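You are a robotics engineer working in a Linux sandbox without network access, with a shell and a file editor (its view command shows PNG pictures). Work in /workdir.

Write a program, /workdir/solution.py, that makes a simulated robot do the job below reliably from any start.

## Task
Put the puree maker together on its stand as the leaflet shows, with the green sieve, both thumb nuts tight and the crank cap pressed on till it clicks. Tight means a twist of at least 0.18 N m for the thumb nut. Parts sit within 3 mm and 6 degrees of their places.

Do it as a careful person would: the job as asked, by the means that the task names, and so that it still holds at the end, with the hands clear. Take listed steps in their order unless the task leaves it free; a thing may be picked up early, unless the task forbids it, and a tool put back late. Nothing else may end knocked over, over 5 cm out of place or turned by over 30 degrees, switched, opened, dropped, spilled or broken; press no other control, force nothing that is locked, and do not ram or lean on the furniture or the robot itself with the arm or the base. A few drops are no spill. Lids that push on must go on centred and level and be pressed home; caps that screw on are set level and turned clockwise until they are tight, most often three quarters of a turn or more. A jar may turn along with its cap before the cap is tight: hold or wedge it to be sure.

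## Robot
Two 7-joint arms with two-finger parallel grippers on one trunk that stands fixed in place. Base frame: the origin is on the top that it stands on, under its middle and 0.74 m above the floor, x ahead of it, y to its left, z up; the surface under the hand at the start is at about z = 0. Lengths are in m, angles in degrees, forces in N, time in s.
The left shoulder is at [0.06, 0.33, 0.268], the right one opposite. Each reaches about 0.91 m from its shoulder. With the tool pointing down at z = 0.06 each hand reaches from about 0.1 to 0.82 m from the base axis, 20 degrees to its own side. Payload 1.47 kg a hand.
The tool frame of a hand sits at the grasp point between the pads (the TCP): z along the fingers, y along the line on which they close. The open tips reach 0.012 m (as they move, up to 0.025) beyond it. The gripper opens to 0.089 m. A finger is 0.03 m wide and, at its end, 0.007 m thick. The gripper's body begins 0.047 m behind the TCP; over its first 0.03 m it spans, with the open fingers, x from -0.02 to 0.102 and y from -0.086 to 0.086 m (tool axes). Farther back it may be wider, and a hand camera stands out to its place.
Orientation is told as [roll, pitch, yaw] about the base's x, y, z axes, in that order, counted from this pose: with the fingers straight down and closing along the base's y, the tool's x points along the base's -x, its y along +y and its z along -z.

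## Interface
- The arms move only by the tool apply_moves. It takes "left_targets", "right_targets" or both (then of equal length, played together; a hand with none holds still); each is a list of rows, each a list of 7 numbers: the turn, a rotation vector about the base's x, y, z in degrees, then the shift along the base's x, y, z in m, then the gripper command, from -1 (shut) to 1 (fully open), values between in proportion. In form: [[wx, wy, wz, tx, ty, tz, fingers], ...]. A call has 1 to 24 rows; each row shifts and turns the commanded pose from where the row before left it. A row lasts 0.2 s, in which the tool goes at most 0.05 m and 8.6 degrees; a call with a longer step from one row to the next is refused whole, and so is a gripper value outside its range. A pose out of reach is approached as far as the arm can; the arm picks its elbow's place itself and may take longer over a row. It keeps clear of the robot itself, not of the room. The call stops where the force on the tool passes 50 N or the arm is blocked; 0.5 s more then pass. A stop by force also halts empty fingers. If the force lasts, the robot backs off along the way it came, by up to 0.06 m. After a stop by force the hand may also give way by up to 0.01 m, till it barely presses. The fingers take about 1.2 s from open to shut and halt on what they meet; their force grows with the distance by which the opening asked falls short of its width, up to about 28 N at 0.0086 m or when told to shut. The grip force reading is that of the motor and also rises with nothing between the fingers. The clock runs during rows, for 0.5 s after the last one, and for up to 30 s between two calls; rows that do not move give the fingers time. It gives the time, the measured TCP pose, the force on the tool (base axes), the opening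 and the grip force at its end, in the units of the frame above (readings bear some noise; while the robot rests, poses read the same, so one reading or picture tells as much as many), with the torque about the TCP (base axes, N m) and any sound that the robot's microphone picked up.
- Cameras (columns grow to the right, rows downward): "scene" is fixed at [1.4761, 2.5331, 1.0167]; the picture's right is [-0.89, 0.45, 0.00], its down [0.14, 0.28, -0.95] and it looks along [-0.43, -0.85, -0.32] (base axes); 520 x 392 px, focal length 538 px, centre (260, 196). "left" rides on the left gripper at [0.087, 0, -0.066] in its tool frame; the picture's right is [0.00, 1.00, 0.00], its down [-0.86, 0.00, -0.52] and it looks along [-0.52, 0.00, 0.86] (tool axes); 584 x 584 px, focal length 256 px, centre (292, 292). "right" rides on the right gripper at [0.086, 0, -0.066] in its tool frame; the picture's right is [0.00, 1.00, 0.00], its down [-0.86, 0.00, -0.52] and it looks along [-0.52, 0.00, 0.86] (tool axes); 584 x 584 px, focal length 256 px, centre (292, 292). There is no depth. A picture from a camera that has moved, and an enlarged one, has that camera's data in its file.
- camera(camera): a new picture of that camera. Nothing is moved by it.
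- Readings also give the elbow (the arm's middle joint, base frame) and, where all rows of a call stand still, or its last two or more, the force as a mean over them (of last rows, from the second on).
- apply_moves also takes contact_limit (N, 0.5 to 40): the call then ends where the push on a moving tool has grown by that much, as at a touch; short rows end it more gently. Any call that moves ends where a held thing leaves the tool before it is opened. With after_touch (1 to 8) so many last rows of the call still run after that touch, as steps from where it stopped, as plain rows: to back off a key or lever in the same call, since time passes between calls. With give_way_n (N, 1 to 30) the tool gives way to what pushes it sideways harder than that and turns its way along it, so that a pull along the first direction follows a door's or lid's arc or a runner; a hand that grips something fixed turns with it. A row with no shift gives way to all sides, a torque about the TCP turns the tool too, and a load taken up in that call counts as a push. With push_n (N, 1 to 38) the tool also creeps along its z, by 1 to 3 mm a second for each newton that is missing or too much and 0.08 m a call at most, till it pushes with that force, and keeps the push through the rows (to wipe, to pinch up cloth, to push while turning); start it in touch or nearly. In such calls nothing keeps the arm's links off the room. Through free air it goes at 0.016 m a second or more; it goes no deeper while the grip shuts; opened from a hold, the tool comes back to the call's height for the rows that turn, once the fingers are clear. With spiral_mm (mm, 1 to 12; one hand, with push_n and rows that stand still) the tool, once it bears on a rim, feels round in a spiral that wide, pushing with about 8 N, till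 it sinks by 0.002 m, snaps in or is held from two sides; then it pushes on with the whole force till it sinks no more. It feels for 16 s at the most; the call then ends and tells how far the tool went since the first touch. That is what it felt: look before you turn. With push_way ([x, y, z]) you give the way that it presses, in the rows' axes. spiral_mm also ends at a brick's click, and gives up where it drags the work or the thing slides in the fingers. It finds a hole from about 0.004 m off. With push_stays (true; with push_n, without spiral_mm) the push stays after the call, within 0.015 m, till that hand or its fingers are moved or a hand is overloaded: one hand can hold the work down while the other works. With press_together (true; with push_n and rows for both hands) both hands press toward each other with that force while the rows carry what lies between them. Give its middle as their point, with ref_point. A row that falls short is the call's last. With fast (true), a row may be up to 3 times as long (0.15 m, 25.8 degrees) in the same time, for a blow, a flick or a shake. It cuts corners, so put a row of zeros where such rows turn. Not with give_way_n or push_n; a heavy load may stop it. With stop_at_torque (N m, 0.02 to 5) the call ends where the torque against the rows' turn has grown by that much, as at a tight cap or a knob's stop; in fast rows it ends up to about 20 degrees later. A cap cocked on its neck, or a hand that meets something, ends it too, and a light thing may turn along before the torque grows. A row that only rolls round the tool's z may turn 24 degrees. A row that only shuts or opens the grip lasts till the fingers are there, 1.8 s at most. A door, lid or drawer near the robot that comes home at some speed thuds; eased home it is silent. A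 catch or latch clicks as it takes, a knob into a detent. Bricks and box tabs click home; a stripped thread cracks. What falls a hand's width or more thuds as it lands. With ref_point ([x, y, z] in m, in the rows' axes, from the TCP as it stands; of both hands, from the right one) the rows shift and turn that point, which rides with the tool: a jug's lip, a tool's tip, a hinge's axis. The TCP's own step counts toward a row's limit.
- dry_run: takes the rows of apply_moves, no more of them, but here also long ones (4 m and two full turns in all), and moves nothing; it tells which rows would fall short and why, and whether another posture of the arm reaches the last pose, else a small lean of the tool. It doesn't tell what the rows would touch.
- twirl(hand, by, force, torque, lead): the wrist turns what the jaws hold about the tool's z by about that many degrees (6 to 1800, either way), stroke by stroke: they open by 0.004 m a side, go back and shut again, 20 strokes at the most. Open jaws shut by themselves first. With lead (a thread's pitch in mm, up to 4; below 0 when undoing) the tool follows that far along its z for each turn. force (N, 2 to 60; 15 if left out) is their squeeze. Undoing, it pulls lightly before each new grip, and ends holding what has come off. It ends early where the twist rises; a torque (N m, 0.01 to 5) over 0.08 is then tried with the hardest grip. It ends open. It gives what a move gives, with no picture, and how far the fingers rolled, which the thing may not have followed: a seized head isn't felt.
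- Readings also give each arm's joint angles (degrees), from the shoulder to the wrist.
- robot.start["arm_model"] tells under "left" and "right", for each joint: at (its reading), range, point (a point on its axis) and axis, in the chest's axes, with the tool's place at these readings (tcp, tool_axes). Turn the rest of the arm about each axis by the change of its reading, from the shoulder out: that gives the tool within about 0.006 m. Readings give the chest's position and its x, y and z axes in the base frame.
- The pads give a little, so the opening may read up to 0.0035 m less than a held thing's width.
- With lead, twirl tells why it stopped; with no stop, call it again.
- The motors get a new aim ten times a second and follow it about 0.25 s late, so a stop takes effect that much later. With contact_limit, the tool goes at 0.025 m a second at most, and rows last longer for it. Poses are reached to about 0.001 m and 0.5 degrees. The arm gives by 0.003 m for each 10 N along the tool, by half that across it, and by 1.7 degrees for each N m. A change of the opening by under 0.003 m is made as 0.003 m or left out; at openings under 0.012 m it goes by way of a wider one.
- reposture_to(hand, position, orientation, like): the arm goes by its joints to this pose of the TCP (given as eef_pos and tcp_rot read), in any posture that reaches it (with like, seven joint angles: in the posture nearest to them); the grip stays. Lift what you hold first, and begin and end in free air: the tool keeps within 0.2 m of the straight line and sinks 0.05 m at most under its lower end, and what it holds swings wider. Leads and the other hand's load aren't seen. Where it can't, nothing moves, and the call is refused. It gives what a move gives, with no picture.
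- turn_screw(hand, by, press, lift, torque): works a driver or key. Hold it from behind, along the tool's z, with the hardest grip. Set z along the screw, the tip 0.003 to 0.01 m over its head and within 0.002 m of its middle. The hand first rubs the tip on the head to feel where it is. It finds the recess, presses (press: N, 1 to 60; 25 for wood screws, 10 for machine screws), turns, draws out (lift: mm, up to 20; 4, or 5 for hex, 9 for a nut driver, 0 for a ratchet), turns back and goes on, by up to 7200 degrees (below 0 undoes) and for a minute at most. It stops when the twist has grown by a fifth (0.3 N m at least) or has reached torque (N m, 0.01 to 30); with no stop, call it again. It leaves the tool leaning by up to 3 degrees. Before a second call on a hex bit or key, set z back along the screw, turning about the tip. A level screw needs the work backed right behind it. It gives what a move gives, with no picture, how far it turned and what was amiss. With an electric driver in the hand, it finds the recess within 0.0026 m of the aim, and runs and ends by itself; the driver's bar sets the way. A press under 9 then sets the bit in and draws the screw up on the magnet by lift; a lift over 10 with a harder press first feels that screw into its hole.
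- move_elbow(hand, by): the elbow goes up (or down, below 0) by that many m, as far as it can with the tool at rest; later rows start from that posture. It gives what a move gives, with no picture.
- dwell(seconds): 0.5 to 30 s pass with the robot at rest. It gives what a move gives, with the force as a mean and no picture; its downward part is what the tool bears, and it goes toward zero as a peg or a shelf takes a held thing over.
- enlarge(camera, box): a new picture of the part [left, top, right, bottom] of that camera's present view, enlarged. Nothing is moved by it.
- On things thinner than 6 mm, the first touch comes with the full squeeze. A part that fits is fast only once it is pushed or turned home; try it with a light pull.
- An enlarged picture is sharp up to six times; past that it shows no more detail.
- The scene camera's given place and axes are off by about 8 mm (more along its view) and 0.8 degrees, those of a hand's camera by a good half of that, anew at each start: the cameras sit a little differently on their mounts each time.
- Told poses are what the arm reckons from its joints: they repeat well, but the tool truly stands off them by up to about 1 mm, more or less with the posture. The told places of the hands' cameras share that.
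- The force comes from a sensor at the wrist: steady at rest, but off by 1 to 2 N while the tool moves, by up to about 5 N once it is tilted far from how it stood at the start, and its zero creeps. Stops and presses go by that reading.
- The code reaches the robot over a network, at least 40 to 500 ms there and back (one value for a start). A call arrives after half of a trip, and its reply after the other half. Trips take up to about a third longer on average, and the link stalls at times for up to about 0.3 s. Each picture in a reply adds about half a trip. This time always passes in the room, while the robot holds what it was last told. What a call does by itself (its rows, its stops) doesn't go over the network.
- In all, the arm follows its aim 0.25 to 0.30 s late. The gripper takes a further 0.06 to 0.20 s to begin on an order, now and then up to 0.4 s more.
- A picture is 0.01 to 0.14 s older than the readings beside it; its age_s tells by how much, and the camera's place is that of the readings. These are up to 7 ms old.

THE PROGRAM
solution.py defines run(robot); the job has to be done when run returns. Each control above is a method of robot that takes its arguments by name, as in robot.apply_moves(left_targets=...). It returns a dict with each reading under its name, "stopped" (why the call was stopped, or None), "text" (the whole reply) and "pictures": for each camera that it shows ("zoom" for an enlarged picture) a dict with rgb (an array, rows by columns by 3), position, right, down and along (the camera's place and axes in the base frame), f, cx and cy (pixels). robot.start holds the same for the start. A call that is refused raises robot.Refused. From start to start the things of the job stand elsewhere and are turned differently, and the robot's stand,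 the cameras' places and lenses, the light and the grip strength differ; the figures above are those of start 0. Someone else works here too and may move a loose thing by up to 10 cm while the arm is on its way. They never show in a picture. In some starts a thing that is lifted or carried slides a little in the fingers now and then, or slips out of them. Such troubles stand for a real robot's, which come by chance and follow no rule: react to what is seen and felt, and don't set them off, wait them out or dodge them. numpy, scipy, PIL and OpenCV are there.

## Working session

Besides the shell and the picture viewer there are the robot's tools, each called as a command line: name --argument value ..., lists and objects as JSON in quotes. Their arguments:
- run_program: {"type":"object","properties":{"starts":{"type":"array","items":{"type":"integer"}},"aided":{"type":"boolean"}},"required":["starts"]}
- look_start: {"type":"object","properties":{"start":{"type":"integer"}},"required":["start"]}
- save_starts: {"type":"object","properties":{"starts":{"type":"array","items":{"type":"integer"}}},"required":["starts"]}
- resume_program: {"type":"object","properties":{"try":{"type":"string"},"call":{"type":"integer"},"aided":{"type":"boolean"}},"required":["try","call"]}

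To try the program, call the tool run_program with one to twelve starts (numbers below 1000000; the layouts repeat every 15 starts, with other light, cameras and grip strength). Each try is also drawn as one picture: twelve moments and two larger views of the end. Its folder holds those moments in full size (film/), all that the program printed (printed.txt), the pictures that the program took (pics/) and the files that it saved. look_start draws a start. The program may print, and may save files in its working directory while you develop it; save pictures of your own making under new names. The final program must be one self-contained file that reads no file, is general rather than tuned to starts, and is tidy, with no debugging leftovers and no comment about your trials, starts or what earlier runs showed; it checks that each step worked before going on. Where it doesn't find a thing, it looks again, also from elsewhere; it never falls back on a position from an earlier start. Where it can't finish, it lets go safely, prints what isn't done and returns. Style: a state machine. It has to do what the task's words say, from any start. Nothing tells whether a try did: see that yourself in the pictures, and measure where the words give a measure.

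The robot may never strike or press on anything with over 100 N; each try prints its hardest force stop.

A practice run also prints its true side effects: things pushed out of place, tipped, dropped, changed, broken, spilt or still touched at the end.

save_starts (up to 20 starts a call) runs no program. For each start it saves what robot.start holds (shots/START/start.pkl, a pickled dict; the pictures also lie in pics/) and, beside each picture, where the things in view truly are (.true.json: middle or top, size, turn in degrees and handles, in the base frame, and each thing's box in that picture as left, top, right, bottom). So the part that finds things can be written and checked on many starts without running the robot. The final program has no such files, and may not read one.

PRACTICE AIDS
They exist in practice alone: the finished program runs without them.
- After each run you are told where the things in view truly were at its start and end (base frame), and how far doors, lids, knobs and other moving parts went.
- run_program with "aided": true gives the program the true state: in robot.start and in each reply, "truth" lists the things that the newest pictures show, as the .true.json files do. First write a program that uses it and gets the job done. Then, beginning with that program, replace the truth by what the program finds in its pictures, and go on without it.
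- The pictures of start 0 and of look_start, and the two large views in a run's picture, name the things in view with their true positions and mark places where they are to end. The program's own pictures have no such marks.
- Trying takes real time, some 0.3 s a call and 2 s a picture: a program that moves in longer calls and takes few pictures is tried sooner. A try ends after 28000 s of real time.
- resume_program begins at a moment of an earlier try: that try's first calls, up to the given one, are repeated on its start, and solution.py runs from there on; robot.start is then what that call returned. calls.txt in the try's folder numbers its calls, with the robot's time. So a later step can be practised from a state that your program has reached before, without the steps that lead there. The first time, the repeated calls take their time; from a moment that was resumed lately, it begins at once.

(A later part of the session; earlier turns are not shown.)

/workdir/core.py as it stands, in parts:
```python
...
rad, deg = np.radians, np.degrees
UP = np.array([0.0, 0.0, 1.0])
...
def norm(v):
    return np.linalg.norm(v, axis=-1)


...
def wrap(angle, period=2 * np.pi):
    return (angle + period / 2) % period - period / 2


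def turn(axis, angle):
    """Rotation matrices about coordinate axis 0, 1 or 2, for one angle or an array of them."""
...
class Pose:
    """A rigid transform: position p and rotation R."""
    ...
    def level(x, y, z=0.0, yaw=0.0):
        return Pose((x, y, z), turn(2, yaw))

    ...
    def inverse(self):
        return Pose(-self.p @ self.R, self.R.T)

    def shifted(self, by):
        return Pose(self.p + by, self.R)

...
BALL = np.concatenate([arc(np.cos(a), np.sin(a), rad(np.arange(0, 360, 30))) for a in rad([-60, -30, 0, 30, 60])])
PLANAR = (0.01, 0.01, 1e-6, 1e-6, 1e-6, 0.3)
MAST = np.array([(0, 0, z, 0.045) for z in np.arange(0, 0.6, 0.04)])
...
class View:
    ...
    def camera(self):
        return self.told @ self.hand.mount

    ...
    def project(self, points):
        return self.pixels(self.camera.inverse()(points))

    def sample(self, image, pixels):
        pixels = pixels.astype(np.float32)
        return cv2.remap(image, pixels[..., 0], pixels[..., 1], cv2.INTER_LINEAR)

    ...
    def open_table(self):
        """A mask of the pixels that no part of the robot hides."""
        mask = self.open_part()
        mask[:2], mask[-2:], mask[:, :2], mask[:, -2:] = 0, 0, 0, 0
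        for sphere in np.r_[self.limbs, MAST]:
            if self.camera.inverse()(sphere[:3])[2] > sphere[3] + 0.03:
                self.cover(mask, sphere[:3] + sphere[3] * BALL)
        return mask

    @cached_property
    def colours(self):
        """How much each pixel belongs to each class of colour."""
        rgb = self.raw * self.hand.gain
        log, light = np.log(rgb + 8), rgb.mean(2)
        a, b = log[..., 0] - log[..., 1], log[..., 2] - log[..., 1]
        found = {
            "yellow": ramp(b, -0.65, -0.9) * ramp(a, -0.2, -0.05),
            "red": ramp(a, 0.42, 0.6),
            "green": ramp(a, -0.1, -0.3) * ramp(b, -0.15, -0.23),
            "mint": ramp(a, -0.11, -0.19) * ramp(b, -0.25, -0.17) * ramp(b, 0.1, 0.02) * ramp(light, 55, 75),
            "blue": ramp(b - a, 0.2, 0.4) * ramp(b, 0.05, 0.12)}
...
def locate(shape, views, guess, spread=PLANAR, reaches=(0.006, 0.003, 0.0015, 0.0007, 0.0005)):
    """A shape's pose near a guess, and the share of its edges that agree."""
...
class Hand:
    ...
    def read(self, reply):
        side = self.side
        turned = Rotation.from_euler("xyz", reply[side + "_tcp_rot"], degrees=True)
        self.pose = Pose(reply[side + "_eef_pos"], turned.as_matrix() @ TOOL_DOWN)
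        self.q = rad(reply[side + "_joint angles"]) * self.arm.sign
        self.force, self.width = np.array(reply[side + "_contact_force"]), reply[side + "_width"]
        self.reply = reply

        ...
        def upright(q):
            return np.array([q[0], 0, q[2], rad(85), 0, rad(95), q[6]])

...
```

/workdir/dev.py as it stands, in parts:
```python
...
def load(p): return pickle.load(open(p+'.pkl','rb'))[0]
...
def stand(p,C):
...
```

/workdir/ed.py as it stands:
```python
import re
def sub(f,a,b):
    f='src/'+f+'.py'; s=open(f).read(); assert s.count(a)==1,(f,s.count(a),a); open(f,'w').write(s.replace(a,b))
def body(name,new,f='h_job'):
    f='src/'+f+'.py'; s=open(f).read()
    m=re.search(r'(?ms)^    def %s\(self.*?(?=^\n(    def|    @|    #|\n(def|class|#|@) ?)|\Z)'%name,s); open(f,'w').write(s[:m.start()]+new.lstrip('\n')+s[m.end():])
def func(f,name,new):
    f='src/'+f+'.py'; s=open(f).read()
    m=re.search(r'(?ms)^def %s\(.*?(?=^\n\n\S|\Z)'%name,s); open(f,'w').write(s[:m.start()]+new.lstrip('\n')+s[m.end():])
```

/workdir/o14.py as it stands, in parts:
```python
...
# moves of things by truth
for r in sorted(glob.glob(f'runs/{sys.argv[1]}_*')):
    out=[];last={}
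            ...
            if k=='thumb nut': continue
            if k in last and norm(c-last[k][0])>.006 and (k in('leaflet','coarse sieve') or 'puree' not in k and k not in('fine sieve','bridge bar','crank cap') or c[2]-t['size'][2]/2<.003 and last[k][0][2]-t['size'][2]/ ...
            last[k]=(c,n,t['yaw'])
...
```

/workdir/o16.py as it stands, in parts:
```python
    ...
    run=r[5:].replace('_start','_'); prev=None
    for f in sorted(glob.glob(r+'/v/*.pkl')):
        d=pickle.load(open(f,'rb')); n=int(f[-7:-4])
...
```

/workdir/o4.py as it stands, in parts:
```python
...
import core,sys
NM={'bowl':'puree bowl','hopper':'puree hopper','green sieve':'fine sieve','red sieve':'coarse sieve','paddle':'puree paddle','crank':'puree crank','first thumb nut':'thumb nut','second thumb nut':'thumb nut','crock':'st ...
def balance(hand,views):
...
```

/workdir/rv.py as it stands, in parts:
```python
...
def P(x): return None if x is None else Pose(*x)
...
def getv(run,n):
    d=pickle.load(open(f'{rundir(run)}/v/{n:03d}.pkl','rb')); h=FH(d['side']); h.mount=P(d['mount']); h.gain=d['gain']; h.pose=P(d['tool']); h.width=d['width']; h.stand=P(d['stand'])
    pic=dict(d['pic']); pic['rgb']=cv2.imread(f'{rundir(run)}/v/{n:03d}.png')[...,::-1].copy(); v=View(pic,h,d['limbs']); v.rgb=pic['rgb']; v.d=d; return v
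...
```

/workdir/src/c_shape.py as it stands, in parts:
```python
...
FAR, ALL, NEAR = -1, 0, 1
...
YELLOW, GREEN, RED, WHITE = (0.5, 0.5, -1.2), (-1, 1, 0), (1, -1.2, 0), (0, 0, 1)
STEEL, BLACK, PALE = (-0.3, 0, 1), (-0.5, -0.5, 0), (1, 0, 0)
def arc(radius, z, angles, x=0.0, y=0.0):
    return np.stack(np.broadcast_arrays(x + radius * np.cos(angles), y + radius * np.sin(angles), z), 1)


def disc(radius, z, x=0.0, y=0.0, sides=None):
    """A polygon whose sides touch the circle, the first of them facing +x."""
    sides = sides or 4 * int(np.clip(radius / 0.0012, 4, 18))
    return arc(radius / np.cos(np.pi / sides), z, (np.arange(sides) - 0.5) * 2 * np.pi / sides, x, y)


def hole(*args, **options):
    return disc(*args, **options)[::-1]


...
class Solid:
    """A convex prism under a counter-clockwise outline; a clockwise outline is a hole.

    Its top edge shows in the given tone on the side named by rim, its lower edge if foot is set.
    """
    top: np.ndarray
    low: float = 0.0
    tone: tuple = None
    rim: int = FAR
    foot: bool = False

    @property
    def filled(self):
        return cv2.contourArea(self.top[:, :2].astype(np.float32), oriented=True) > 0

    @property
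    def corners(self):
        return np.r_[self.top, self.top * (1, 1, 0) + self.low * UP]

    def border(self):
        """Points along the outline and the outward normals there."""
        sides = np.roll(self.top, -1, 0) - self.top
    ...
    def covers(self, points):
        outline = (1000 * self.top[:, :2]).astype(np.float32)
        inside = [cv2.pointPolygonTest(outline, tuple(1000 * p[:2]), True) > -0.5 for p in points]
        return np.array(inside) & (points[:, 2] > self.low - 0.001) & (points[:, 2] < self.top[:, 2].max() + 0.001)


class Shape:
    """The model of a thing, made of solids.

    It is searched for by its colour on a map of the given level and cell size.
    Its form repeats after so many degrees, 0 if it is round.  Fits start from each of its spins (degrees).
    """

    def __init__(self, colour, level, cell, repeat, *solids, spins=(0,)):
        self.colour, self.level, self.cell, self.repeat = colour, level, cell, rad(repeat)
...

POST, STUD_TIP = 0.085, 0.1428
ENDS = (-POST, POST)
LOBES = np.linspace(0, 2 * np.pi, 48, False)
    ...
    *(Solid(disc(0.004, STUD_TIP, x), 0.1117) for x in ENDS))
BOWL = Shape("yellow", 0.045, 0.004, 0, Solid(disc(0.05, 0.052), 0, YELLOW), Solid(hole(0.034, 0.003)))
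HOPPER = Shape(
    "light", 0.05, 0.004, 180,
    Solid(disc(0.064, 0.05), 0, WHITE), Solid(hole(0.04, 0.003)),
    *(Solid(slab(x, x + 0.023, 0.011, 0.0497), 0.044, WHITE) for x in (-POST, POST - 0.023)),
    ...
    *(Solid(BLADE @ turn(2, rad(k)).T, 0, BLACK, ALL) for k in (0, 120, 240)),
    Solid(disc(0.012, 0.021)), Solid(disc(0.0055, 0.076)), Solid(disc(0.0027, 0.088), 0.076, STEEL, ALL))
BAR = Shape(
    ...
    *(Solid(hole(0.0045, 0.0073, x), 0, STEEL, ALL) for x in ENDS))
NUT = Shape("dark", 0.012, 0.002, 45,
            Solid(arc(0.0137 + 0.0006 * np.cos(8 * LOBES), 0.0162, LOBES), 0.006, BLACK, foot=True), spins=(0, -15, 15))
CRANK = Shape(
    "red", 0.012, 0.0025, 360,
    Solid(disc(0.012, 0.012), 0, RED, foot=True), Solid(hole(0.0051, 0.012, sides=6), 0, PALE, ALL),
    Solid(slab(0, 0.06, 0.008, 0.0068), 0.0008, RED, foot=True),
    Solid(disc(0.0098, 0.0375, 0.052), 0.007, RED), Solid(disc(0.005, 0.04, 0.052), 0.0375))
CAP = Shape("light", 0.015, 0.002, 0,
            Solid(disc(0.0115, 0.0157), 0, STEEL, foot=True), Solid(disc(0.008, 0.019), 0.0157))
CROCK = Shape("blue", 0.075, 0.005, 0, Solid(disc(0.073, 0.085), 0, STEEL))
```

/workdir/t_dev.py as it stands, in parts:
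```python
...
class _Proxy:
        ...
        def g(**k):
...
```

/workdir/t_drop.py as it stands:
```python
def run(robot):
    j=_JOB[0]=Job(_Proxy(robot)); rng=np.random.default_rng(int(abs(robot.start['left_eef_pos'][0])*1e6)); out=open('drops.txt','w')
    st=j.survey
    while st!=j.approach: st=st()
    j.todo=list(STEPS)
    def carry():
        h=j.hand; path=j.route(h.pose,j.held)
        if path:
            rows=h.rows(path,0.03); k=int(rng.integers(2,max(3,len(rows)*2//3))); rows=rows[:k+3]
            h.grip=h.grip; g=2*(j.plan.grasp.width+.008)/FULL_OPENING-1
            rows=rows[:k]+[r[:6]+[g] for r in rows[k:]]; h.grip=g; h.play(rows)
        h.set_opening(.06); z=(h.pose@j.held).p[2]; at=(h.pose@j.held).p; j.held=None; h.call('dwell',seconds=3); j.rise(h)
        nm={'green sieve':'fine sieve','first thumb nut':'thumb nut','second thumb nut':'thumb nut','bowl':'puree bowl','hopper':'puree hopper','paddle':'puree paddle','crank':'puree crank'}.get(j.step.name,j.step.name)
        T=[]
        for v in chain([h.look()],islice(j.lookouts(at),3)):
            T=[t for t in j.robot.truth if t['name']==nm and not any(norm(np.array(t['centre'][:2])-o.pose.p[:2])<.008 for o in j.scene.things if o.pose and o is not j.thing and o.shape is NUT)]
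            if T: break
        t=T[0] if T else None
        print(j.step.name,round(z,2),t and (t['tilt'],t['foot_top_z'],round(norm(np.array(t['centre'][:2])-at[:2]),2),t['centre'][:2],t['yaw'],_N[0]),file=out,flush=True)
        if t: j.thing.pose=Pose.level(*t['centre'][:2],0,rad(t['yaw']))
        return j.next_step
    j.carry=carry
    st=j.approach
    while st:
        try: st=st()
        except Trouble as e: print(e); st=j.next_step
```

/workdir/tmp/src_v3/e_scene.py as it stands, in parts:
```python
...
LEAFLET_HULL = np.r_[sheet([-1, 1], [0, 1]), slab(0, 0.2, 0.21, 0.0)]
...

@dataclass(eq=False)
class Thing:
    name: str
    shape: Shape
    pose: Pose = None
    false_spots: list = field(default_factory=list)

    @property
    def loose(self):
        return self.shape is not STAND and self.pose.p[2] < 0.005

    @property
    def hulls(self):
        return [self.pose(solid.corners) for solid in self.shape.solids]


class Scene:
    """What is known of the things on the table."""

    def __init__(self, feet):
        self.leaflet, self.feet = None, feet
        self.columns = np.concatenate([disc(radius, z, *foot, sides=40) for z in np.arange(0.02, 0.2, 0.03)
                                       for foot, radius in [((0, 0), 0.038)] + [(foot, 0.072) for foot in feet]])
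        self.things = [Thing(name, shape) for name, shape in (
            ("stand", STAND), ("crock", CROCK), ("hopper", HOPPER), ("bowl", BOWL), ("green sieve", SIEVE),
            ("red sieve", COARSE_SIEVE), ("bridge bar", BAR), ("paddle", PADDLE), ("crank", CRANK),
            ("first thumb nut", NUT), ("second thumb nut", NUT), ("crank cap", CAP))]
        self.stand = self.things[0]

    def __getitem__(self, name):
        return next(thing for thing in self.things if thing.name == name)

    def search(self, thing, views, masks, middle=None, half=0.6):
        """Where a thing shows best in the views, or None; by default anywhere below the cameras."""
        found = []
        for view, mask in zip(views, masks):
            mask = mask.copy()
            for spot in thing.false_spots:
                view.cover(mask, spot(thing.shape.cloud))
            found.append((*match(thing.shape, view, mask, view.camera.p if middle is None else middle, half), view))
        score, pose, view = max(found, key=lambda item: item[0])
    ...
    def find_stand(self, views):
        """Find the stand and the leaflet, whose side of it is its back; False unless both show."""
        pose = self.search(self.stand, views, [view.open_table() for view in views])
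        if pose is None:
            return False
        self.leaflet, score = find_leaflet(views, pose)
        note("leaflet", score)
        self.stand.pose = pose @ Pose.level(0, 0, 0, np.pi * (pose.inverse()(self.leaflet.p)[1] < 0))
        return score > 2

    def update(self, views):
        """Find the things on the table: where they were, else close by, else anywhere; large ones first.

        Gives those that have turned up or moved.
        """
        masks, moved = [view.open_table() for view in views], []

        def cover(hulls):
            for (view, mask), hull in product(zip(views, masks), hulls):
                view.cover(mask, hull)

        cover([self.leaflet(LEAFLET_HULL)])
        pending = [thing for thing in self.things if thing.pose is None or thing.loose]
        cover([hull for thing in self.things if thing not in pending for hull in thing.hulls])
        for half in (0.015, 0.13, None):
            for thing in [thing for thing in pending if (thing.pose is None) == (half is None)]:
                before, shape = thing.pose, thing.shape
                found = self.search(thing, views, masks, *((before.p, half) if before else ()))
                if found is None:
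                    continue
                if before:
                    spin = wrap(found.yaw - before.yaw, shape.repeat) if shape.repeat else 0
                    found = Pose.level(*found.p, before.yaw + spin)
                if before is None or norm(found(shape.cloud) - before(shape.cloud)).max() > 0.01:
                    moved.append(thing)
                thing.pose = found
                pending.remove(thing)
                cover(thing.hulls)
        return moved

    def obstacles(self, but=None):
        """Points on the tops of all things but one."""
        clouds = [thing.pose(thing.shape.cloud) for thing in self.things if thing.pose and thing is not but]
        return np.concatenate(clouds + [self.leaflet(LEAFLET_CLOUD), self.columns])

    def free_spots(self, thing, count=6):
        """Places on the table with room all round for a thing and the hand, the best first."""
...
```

```bash
cd /workdir
python3 - <<'E'
from ed import *
s=open('src/c_shape.py').read()
a=s.index('class Shape:'); b=s.index('POST, STUD_TIP')
s=s[:a]+'''@dataclass(eq=False)
class Rest:
    """A way of lying on the table: rolled about the thing's own axis, then tipped over about y (degrees)."""
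    tip: float
    roll: float
    pose: Pose


class Shape:
    """The model of a thing, made of solids.

    It is searched for by its colour on a map of the given level and cell size.
    Its form repeats after so many degrees, 0 if it is round.  Fits start from each of its spins (degrees).
    Besides standing upright it can lie as given in `falls`, by tip and roll.
    """

    def __init__(self, colour, level, cell, repeat, *solids, spins=(0,), falls=()):
        self.colour, self.level, self.cell, self.repeat = colour, level, cell, rad(repeat)
        self.spins = [Pose.level(0, 0, 0, spin) for spin in rad(spins)]
        self.solids = [solid for solid in solids if solid.filled]
        self.holes = [solid for solid in solids if not solid.filled]
        self.cloud = np.concatenate([solid.border()[0] for solid in self.solids])
        self.corners = np.concatenate([solid.corners for solid in self.solids])
        self.radius = norm(self.cloud[:, :2]).max()
        self.rests = [Rest(0, 0, Pose())] + [self.rest(*fall) for fall in falls]
        edges = []
        for solid in solids:
            if solid.tone is None:
                continue
            points, normals = solid.border()
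            for line, side in [(points, solid.rim)] + solid.foot * [(points * (1, 1, 0) + solid.low * UP, NEAR)]:
                free = np.ones(len(line), bool)
                for other in self.solids:
                    if other is not solid and solid.filled:
                        free &= ~other.covers(line)
                edges.append(np.c_[line, normals, np.tile((*solid.tone, side), (len(line), 1))][free])
        self.points, self.normals, self.tones, self.sides = np.split(np.concatenate(edges), [3, 6, 9], 1)

    def rest(self, tip, roll):
        R = turn(1, rad(tip)) @ turn(2, rad(roll))
        points = self.corners @ R.T
        return Rest(tip, roll, Pose(-points.min(0) - np.ptp(points, axis=0) * (0.5, 0.5, 0), R))

    def yaws(self, rest, cell):
        """The directions in which it has to be tried on a map of that cell size."""
        period = 2 * np.pi if rest.tip % 180 else self.repeat
        return np.linspace(0, period, int(period * self.radius / (2.5 * cell)) + 1, False)

    def template(self, pose, eye, cell):
        """A kernel that answers to the thing's outline on a bare surround, as an eye sees it on the map."""
        def cells(points):
            rays = pose(points) - eye
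            return (eye + rays * (self.level - eye[2]) / rays[:, 2:])[:, :2] / cell

        half = int(abs(cells(self.corners)).max()) + 6
        plan = np.zeros((2, 2 * half + 1, 2 * half + 1), np.uint8)
        mouths = [hole.top for hole in self.holes if (pose.inverse()(eye)[2] > 0) == (hole.top[0, 2] > 0)]
        for layer, outlines in zip(plan, ([solid.corners for solid in self.solids], mouths)):
            for outline in outlines:
                hull = cv2.convexHull(np.round(16 * (cells(outline) + half)).astype(np.int32))
                cv2.fillConvexPoly(layer, hull, 1, shift=4)
        inside = (cv2.distanceTransform(plan[0], cv2.DIST_L2, 3) > 1.2) & (plan[1] == 0)
        away = cv2.distanceTransform(1 - plan[0], cv2.DIST_L2, 3)
        around = (away > 0.5) & (away < 4.5)
        return (inside / inside.sum() - around / around.sum()).astype(np.float32) / 2


'''+s[b:]
open('src/c_shape.py','w').write(s)
sub('c_shape','''    Its top edge shows in the given tone on the side named by rim, its lower edge if foot is set.
''','''    Its top edge shows in the given tone on the side named by rim, its lower edge if foot is set.
    With a taper its foot is so many times as wide as its top.
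''')
sub('c_shape','''    foot: bool = False
''','''    foot: bool = False
    taper: float = 1.0
''')
sub('c_shape','''    @property
    def corners(self):
        return np.r_[self.top, self.top * (1, 1, 0) + self.low * UP]''','''    @cached_property
    def corners(self):
        middle = self.top.mean(0)
        return np.r_[self.top, (middle + self.taper * (self.top - middle)) * (1, 1, 0) + self.low * UP]''')
sub('c_shape','Solid(disc(0.05, 0.052), 0, YELLOW)','Solid(disc(0.05, 0.052), 0, YELLOW, taper=0.78)')
sub('c_shape','Solid(disc(0.064, 0.05), 0, WHITE)','Solid(disc(0.064, 0.05), 0, WHITE, taper=0.69)')
sub('c_shape','''    Solid(disc(0.012, 0.021)), Solid(disc(0.0055, 0.076)), Solid(disc(0.0027, 0.088), 0.076, STEEL, ALL))''','''    Solid(disc(0.012, 0.021)), Solid(disc(0.0055, 0.076)), Solid(disc(0.0027, 0.088), 0.076, STEEL, ALL),
    falls=[(111, roll) for roll in (0, 30, 60, 90)])''')
sub('c_shape','''NUT = Shape("dark", 0.012, 0.002, 45,
            Solid(arc(0.0137 + 0.0006 * np.cos(8 * LOBES), 0.0162, LOBES), 0.006, BLACK, foot=True), spins=(0, -15, 15))''','''NUT = Shape(
    "dark", 0.012, 0.002, 45,
    Solid(arc(0.0137 + 0.0006 * np.cos(8 * LOBES), 0.0162, LOBES), 0.006, BLACK, foot=True), Solid(disc(0.008, 0.006)),
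    spins=(0, -15, 15), falls=[(90, 0), (180, 0)])''')
sub('c_shape','''Solid(disc(0.005, 0.04, 0.052), 0.0375))''','''Solid(disc(0.005, 0.04, 0.052), 0.0375, taper=1.9),
    falls=[(90, 90), (90, -90)])''')
sub('c_shape','''CAP = Shape("light", 0.015, 0.002, 0,
            Solid(disc(0.0115, 0.0157), 0, STEEL, foot=True), Solid(disc(0.008, 0.019), 0.0157))''','''CAP = Shape(
    "light", 0.015, 0.002, 0,
    Solid(disc(0.0115, 0.0157), 0, STEEL, foot=True), Solid(disc(0.008, 0.019), 0.0157, taper=1.4),
    Solid(hole(0.005, 0.0)), falls=[(90, 0), (180, 0)])''')
func('d_view','match','''
def match(shape, rests, views, masks, middle, half, cell=None):
    """The best score, pose and rest of a shape lying on the table within a square about a point.

    Only in a small square is it known from where the views see it, so that its sides count.
    """
    cell, middle = cell or shape.cell, middle * (1, 1, 0)
    steps = np.arange(-half - shape.radius - 0.03, half + shape.radius + 0.03, cell)
    grid = np.stack(np.broadcast_arrays(middle[0] + steps, middle[1] + steps[:, None], shape.level), -1)
    plans = np.array([view.sample((view.colours[shape.colour] - view.colours["wood"]) * mask, view.project(grid))
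                      for view, mask in zip(views, masks)])
    rows, columns = np.nonzero(plans.max(0) > 0.5)
    best = 0.0, Pose(), rests[0]
    if not len(rows):
        return best
    pad = int(shape.radius / cell) + 6
    part = np.s_[max(rows.min() - pad, 0):rows.max() + pad, max(columns.min() - pad, 0):columns.max() + pad]
    allowed = (abs(grid[part] - middle)[..., :2] <= half).all(2)
    eyes = [view.camera.p - middle if half <= NEARBY else 10 * UP for view in views]
    for rest in rests:
        for yaw in shape.yaws(rest, cell):
            pose = Pose.level(0, 0, 0, yaw) @ rest.pose
            scores = allowed * np.mean([
                cv2.filter2D(plan[part], -1, shape.template(pose, eye, cell), borderType=cv2.BORDER_CONSTANT)
                for plan, eye in zip(plans, eyes)], 0)
            if scores.max() > best[0]:
                best = scores.max(), pose.shifted(grid[part].reshape(-1, 3)[scores.argmax()] * (1, 1, 0)), rest
    return best
''')
sub('d_view','PLANAR = ','NEARBY = 0.035\nPLANAR = ')
s=open('src/e_scene.py').read()
a=s.index('@dataclass(eq=False)\nclass Thing'); b=s.index('class Scene:')
s=s[:a]+'''@dataclass(eq=False)
class Thing:
    """A thing, where it is, and how it lies there; its rest is None while that is in doubt."""
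    name: str
    shape: Shape
    rest: Rest
    pose: Pose = None
    mounted: bool = False
    false_spots: list = field(default_factory=list)

    @property
    def hulls(self):
        return [self.pose(solid.corners) for solid in self.shape.solids]

    @property
    def cloud(self):
        return self.pose(self.shape.corners if self.pose.tilt > 0.5 else self.shape.cloud)

    @property
    def middle(self):
        return self.pose(self.rest.pose.inverse().p) if self.rest else self.cloud.mean(0)


'''+s[b:]
open('src/e_scene.py','w').write(s)
sub('e_scene','Thing(name, shape) for','Thing(name, shape, shape.rests[0]) for')
sub('e_scene','''        self.stand = self.things[0]
''','''        self.stand = self.things[0]
        self.stand.mounted = True
''')
body('search','''
    def search(self, thing, views, masks, middle=None, half=0.6, least=0.6):
        """Where a thing shows best in the views, or None; by default anywhere below the cameras."""
        shape, found = thing.shape, []
        rests = [thing.rest] if thing.rest else shape.rests
        for view, mask in zip(views, masks):
            mask = mask.copy()
            for spot in thing.false_spots:
                view.cover(mask, spot)
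            score, pose, rest = match(shape, rests, [view], [mask], view.camera.p if middle is None else middle, half)
            if score > 0.45 and half > NEARBY:
                score, pose, rest = match(shape, rests, [view], [mask], pose(rest.pose.inverse().p), NEARBY)
            found.append((score, pose, rest, view))
        score, pose, rest, view = max(found, key=lambda item: item[0])
        if score < least:
            return None
        refined, quality = (pose, 0) if rest.tip else locate(shape, [view], pose)
        return refined if quality > 0.5 else pose
''','e_scene')
body('update','''
    def update(self, views):
        """Find the things on the table: where they were, else close by, else anywhere; large ones first.

        Gives those that have turned up or moved.
        """
        masks, moved = [view.open_table() for view in views], []

        def cover(hulls):
            for (view, mask), hull in product(zip(views, masks), hulls):
                view.cover(mask, hull)

        def shows(thing):
            return max(view.sample(mask, view.project(thing.cloud[None])).mean() for view, mask in zip(views, masks))

        cover([self.leaflet(LEAFLET_HULL)] + [hull for thing in self.things if thing.mounted for hull in thing.hulls])
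        pending = [thing for thing in self.things if not thing.mounted]
        for half in (0.015, 0.13, None):
            for thing in [thing for thing in pending if (thing.pose is None) == (half is None)]:
                before, shape = thing.pose, thing.shape
                if before is None:
                    found = self.search(thing, views, masks)
                else:
                    found = self.search(thing, views, masks, thing.middle, half, 0.6 if shows(thing) > 0.9 else 0.8)
                if found is None:
                    continue
                if before and found.tilt < 0.5:
                    spin = wrap(found.yaw - before.yaw, shape.repeat) if shape.repeat else 0
                    found = Pose.level(*found.p, before.yaw + spin)
                if before is None or norm(found(shape.cloud) - before(shape.cloud)).max() > 0.012:
                    moved.append(thing)
                thing.pose = found
                pending.remove(thing)
                cover(thing.hulls)
        return moved
''','e_scene')
sub('e_scene','[thing.pose(thing.shape.cloud) for thing in self.things if','[thing.cloud for thing in self.things if')
sub('e_scene','''        self.stand.pose = pose @ Pose.level''','''        self.stand.pose = pose @ Pose.level''')
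E
python3 build.py; cat > o17.py <<'E'
from rv import *
# detection on survey + stage views against truth
NM={'stand':None,'crock':'stoneware crock','hopper':'puree hopper','bowl':'puree bowl','green sieve':'fine sieve','red sieve':'coarse sieve','bridge bar':'bridge bar','paddle':'puree paddle','crank':'puree crank','first thumb nut':'thumb nut','second thumb nut':'thumb nut','crank cap':'crank cap'}
def errs(sc,T,names=None):
    out=[]
    for t in sc.things[1:]:
        c=[x for x in T if x['name']==NM[t.name]]
        if not c or t.mounted or names is not None and t not in names: continue
        if t.pose is None: out.append(t.name+' MISSING'); continue
        p=t.pose((0.0245,0,0)) if t.shape is CRANK else t.pose.p
        x=min(c,key=lambda x:norm(p[:2]-x['centre'][:2])); e=norm(p[:2]-x['centre'][:2]); a=deg(wrap(t.pose.yaw-rad(x['yaw']),t.shape.repeat)) if t.shape.repeat and t.shape is not NUT else 0
        if e>.009 or abs(a)>10: out.append(f'{t.name} {e*1e3:.0f}mm {a:.0f}deg')
    return out
for r in sorted(glob.glob(f'runs/{sys.argv[1]}')):
    run=r[5:].replace('_start','_'); V=[getv(run,n) for n in range(1,7)]; T={}
    for v in V:
        for t in v.d['truth']: T[t['name'],tuple(t['centre'])]=t
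    for m in range(7,40):
        w=getv(run,m)
        for v in V:
            if w.hand.side==v.hand.side and norm(w.hand.mount.p)>0: v.hand.mount,v.hand.gain=w.hand.mount,w.hand.gain
    sc=Scene([a.shoulder[:2] for a in ARMS.values()]); t0=time.time(); ok=sc.find_stand(V); e0=norm(sc.stand.pose.p-w.hand.stand.p); sc.stand.pose=w.hand.stand; sc.update(V)
    print(run,ok,f'{e0*1e3:.0f}mm {time.time()-t0:.0f}s',errs(sc,list(T.values())),end=' ')
    for f in sorted(glob.glob(r+'/v/*.pkl')):
        d=pickle.load(open(f,'rb')); n=int(f[-7:-4])
        if d['fn'][0]!='approach': continue
        for t in sc.things[1:]:
            p=P(d['things'][t.name][0])
            if p is not None and p.p[2]>.005: t.mounted=True; t.pose=p
            elif p is not None and any(abs(p.p-g.p).max()<.006 for g in [P(d['goal'])] if g) : pass
        mv=sc.update([getv(run,n)])
        if mv: print(f'| v{n}',[t.name for t in mv],errs(sc,d['truth'],mv),end=' ')
    print()
E
python3 o17.py '012_start2[0145689]'
```

```text
012_20 True 0mm 12s [] 
012_21 True 1mm 11s [] 
012_24 True 2mm 12s [] | v35 ['hopper'] [] | v49 ['crank'] ['crank 12mm -176deg'] | v50 ['crank'] ['crank 3mm 175deg'] | v51 ['crank'] ['crank 14mm 179deg'] | v57 ['crank'] ['crank 4mm -174deg'] | v69 ['crank', 'first thumb nut'] ['crank 10mm 175deg'] | v75 ['crank'] ['crank 2mm -168deg'] 
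012_25 True 1mm 9s [] 
012_26 True 3mm 9s [] | v32 ['hopper'] [] | v38 ['first thumb nut'] [] | v50 ['first thumb nut'] [] 
012_28 True 3mm 7s [] 
012_29 True 2mm 13s ['second thumb nut 9mm 0deg'] | v68 ['first thumb nut'] [] 
```

```bash
cd /workdir && ls && wc -l src/*.py && cat build.py && cat ed.py
```

```text
build.py
c1.py
c2.py
core.py
dev.py
dims.py
ed.py
g1.py
g2.py
g3.py
g4.py
kin.py
kin2.py
lg.sh
lib0.py
log.txt
mont.py
o1.py
o10.py
o11.py
o12.py
o13.py
o14.py
o15.py
o16.py
o17.py
o2.py
o3.py
o4.py
o5.py
o6.py
o7.py
o8.py
o9.py
off.py
pics
runs
rv.py
shots
show_truth.py
sm.py
solution.py
src
start0
t_dev.py
t_drop.py
t_probe.py
t_survey.py
tmp
v1.py
v2.py
   97 src/a_base.py
   92 src/b_kin.py
  186 src/c_shape.py
  201 src/d_view.py
  160 src/e_scene.py
  129 src/f_hand.py
  222 src/g_plan.py
  384 src/h_job.py
 1471 total
import sys,glob,re
src=''.join(open(f).read() for f in sorted(glob.glob('/workdir/src/*.py')))
clean=re.sub(r'(?m)^ *note\(.*\n','',src)
open('/workdir/core.py','w').write(clean)
for f in sys.argv[1:]: src+='\n\n'+open(f).read()
open('/workdir/solution.py','w').write(src if sys.argv[1:] else clean)
import re
def sub(f,a,b):
    f='src/'+f+'.py'; s=open(f).read(); assert s.count(a)==1,(f,s.count(a),a); open(f,'w').write(s.replace(a,b))
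def body(name,new,f='h_job'):
    f='src/'+f+'.py'; s=open(f).read()
    m=re.search(r'(?ms)^    def %s\(self.*?(?=^\n(    def|    @|    #|\n(def|class|#|@) ?)|\Z)'%name,s); open(f,'w').write(s[:m.start()]+new.lstrip('\n')+s[m.end():])
def func(f,name,new):
    f='src/'+f+'.py'; s=open(f).read()
    m=re.search(r'(?ms)^def %s\(.*?(?=^\n\n\S|\Z)'%name,s); open(f,'w').write(s[:m.start()]+new.lstrip('\n')+s[m.end():])
```

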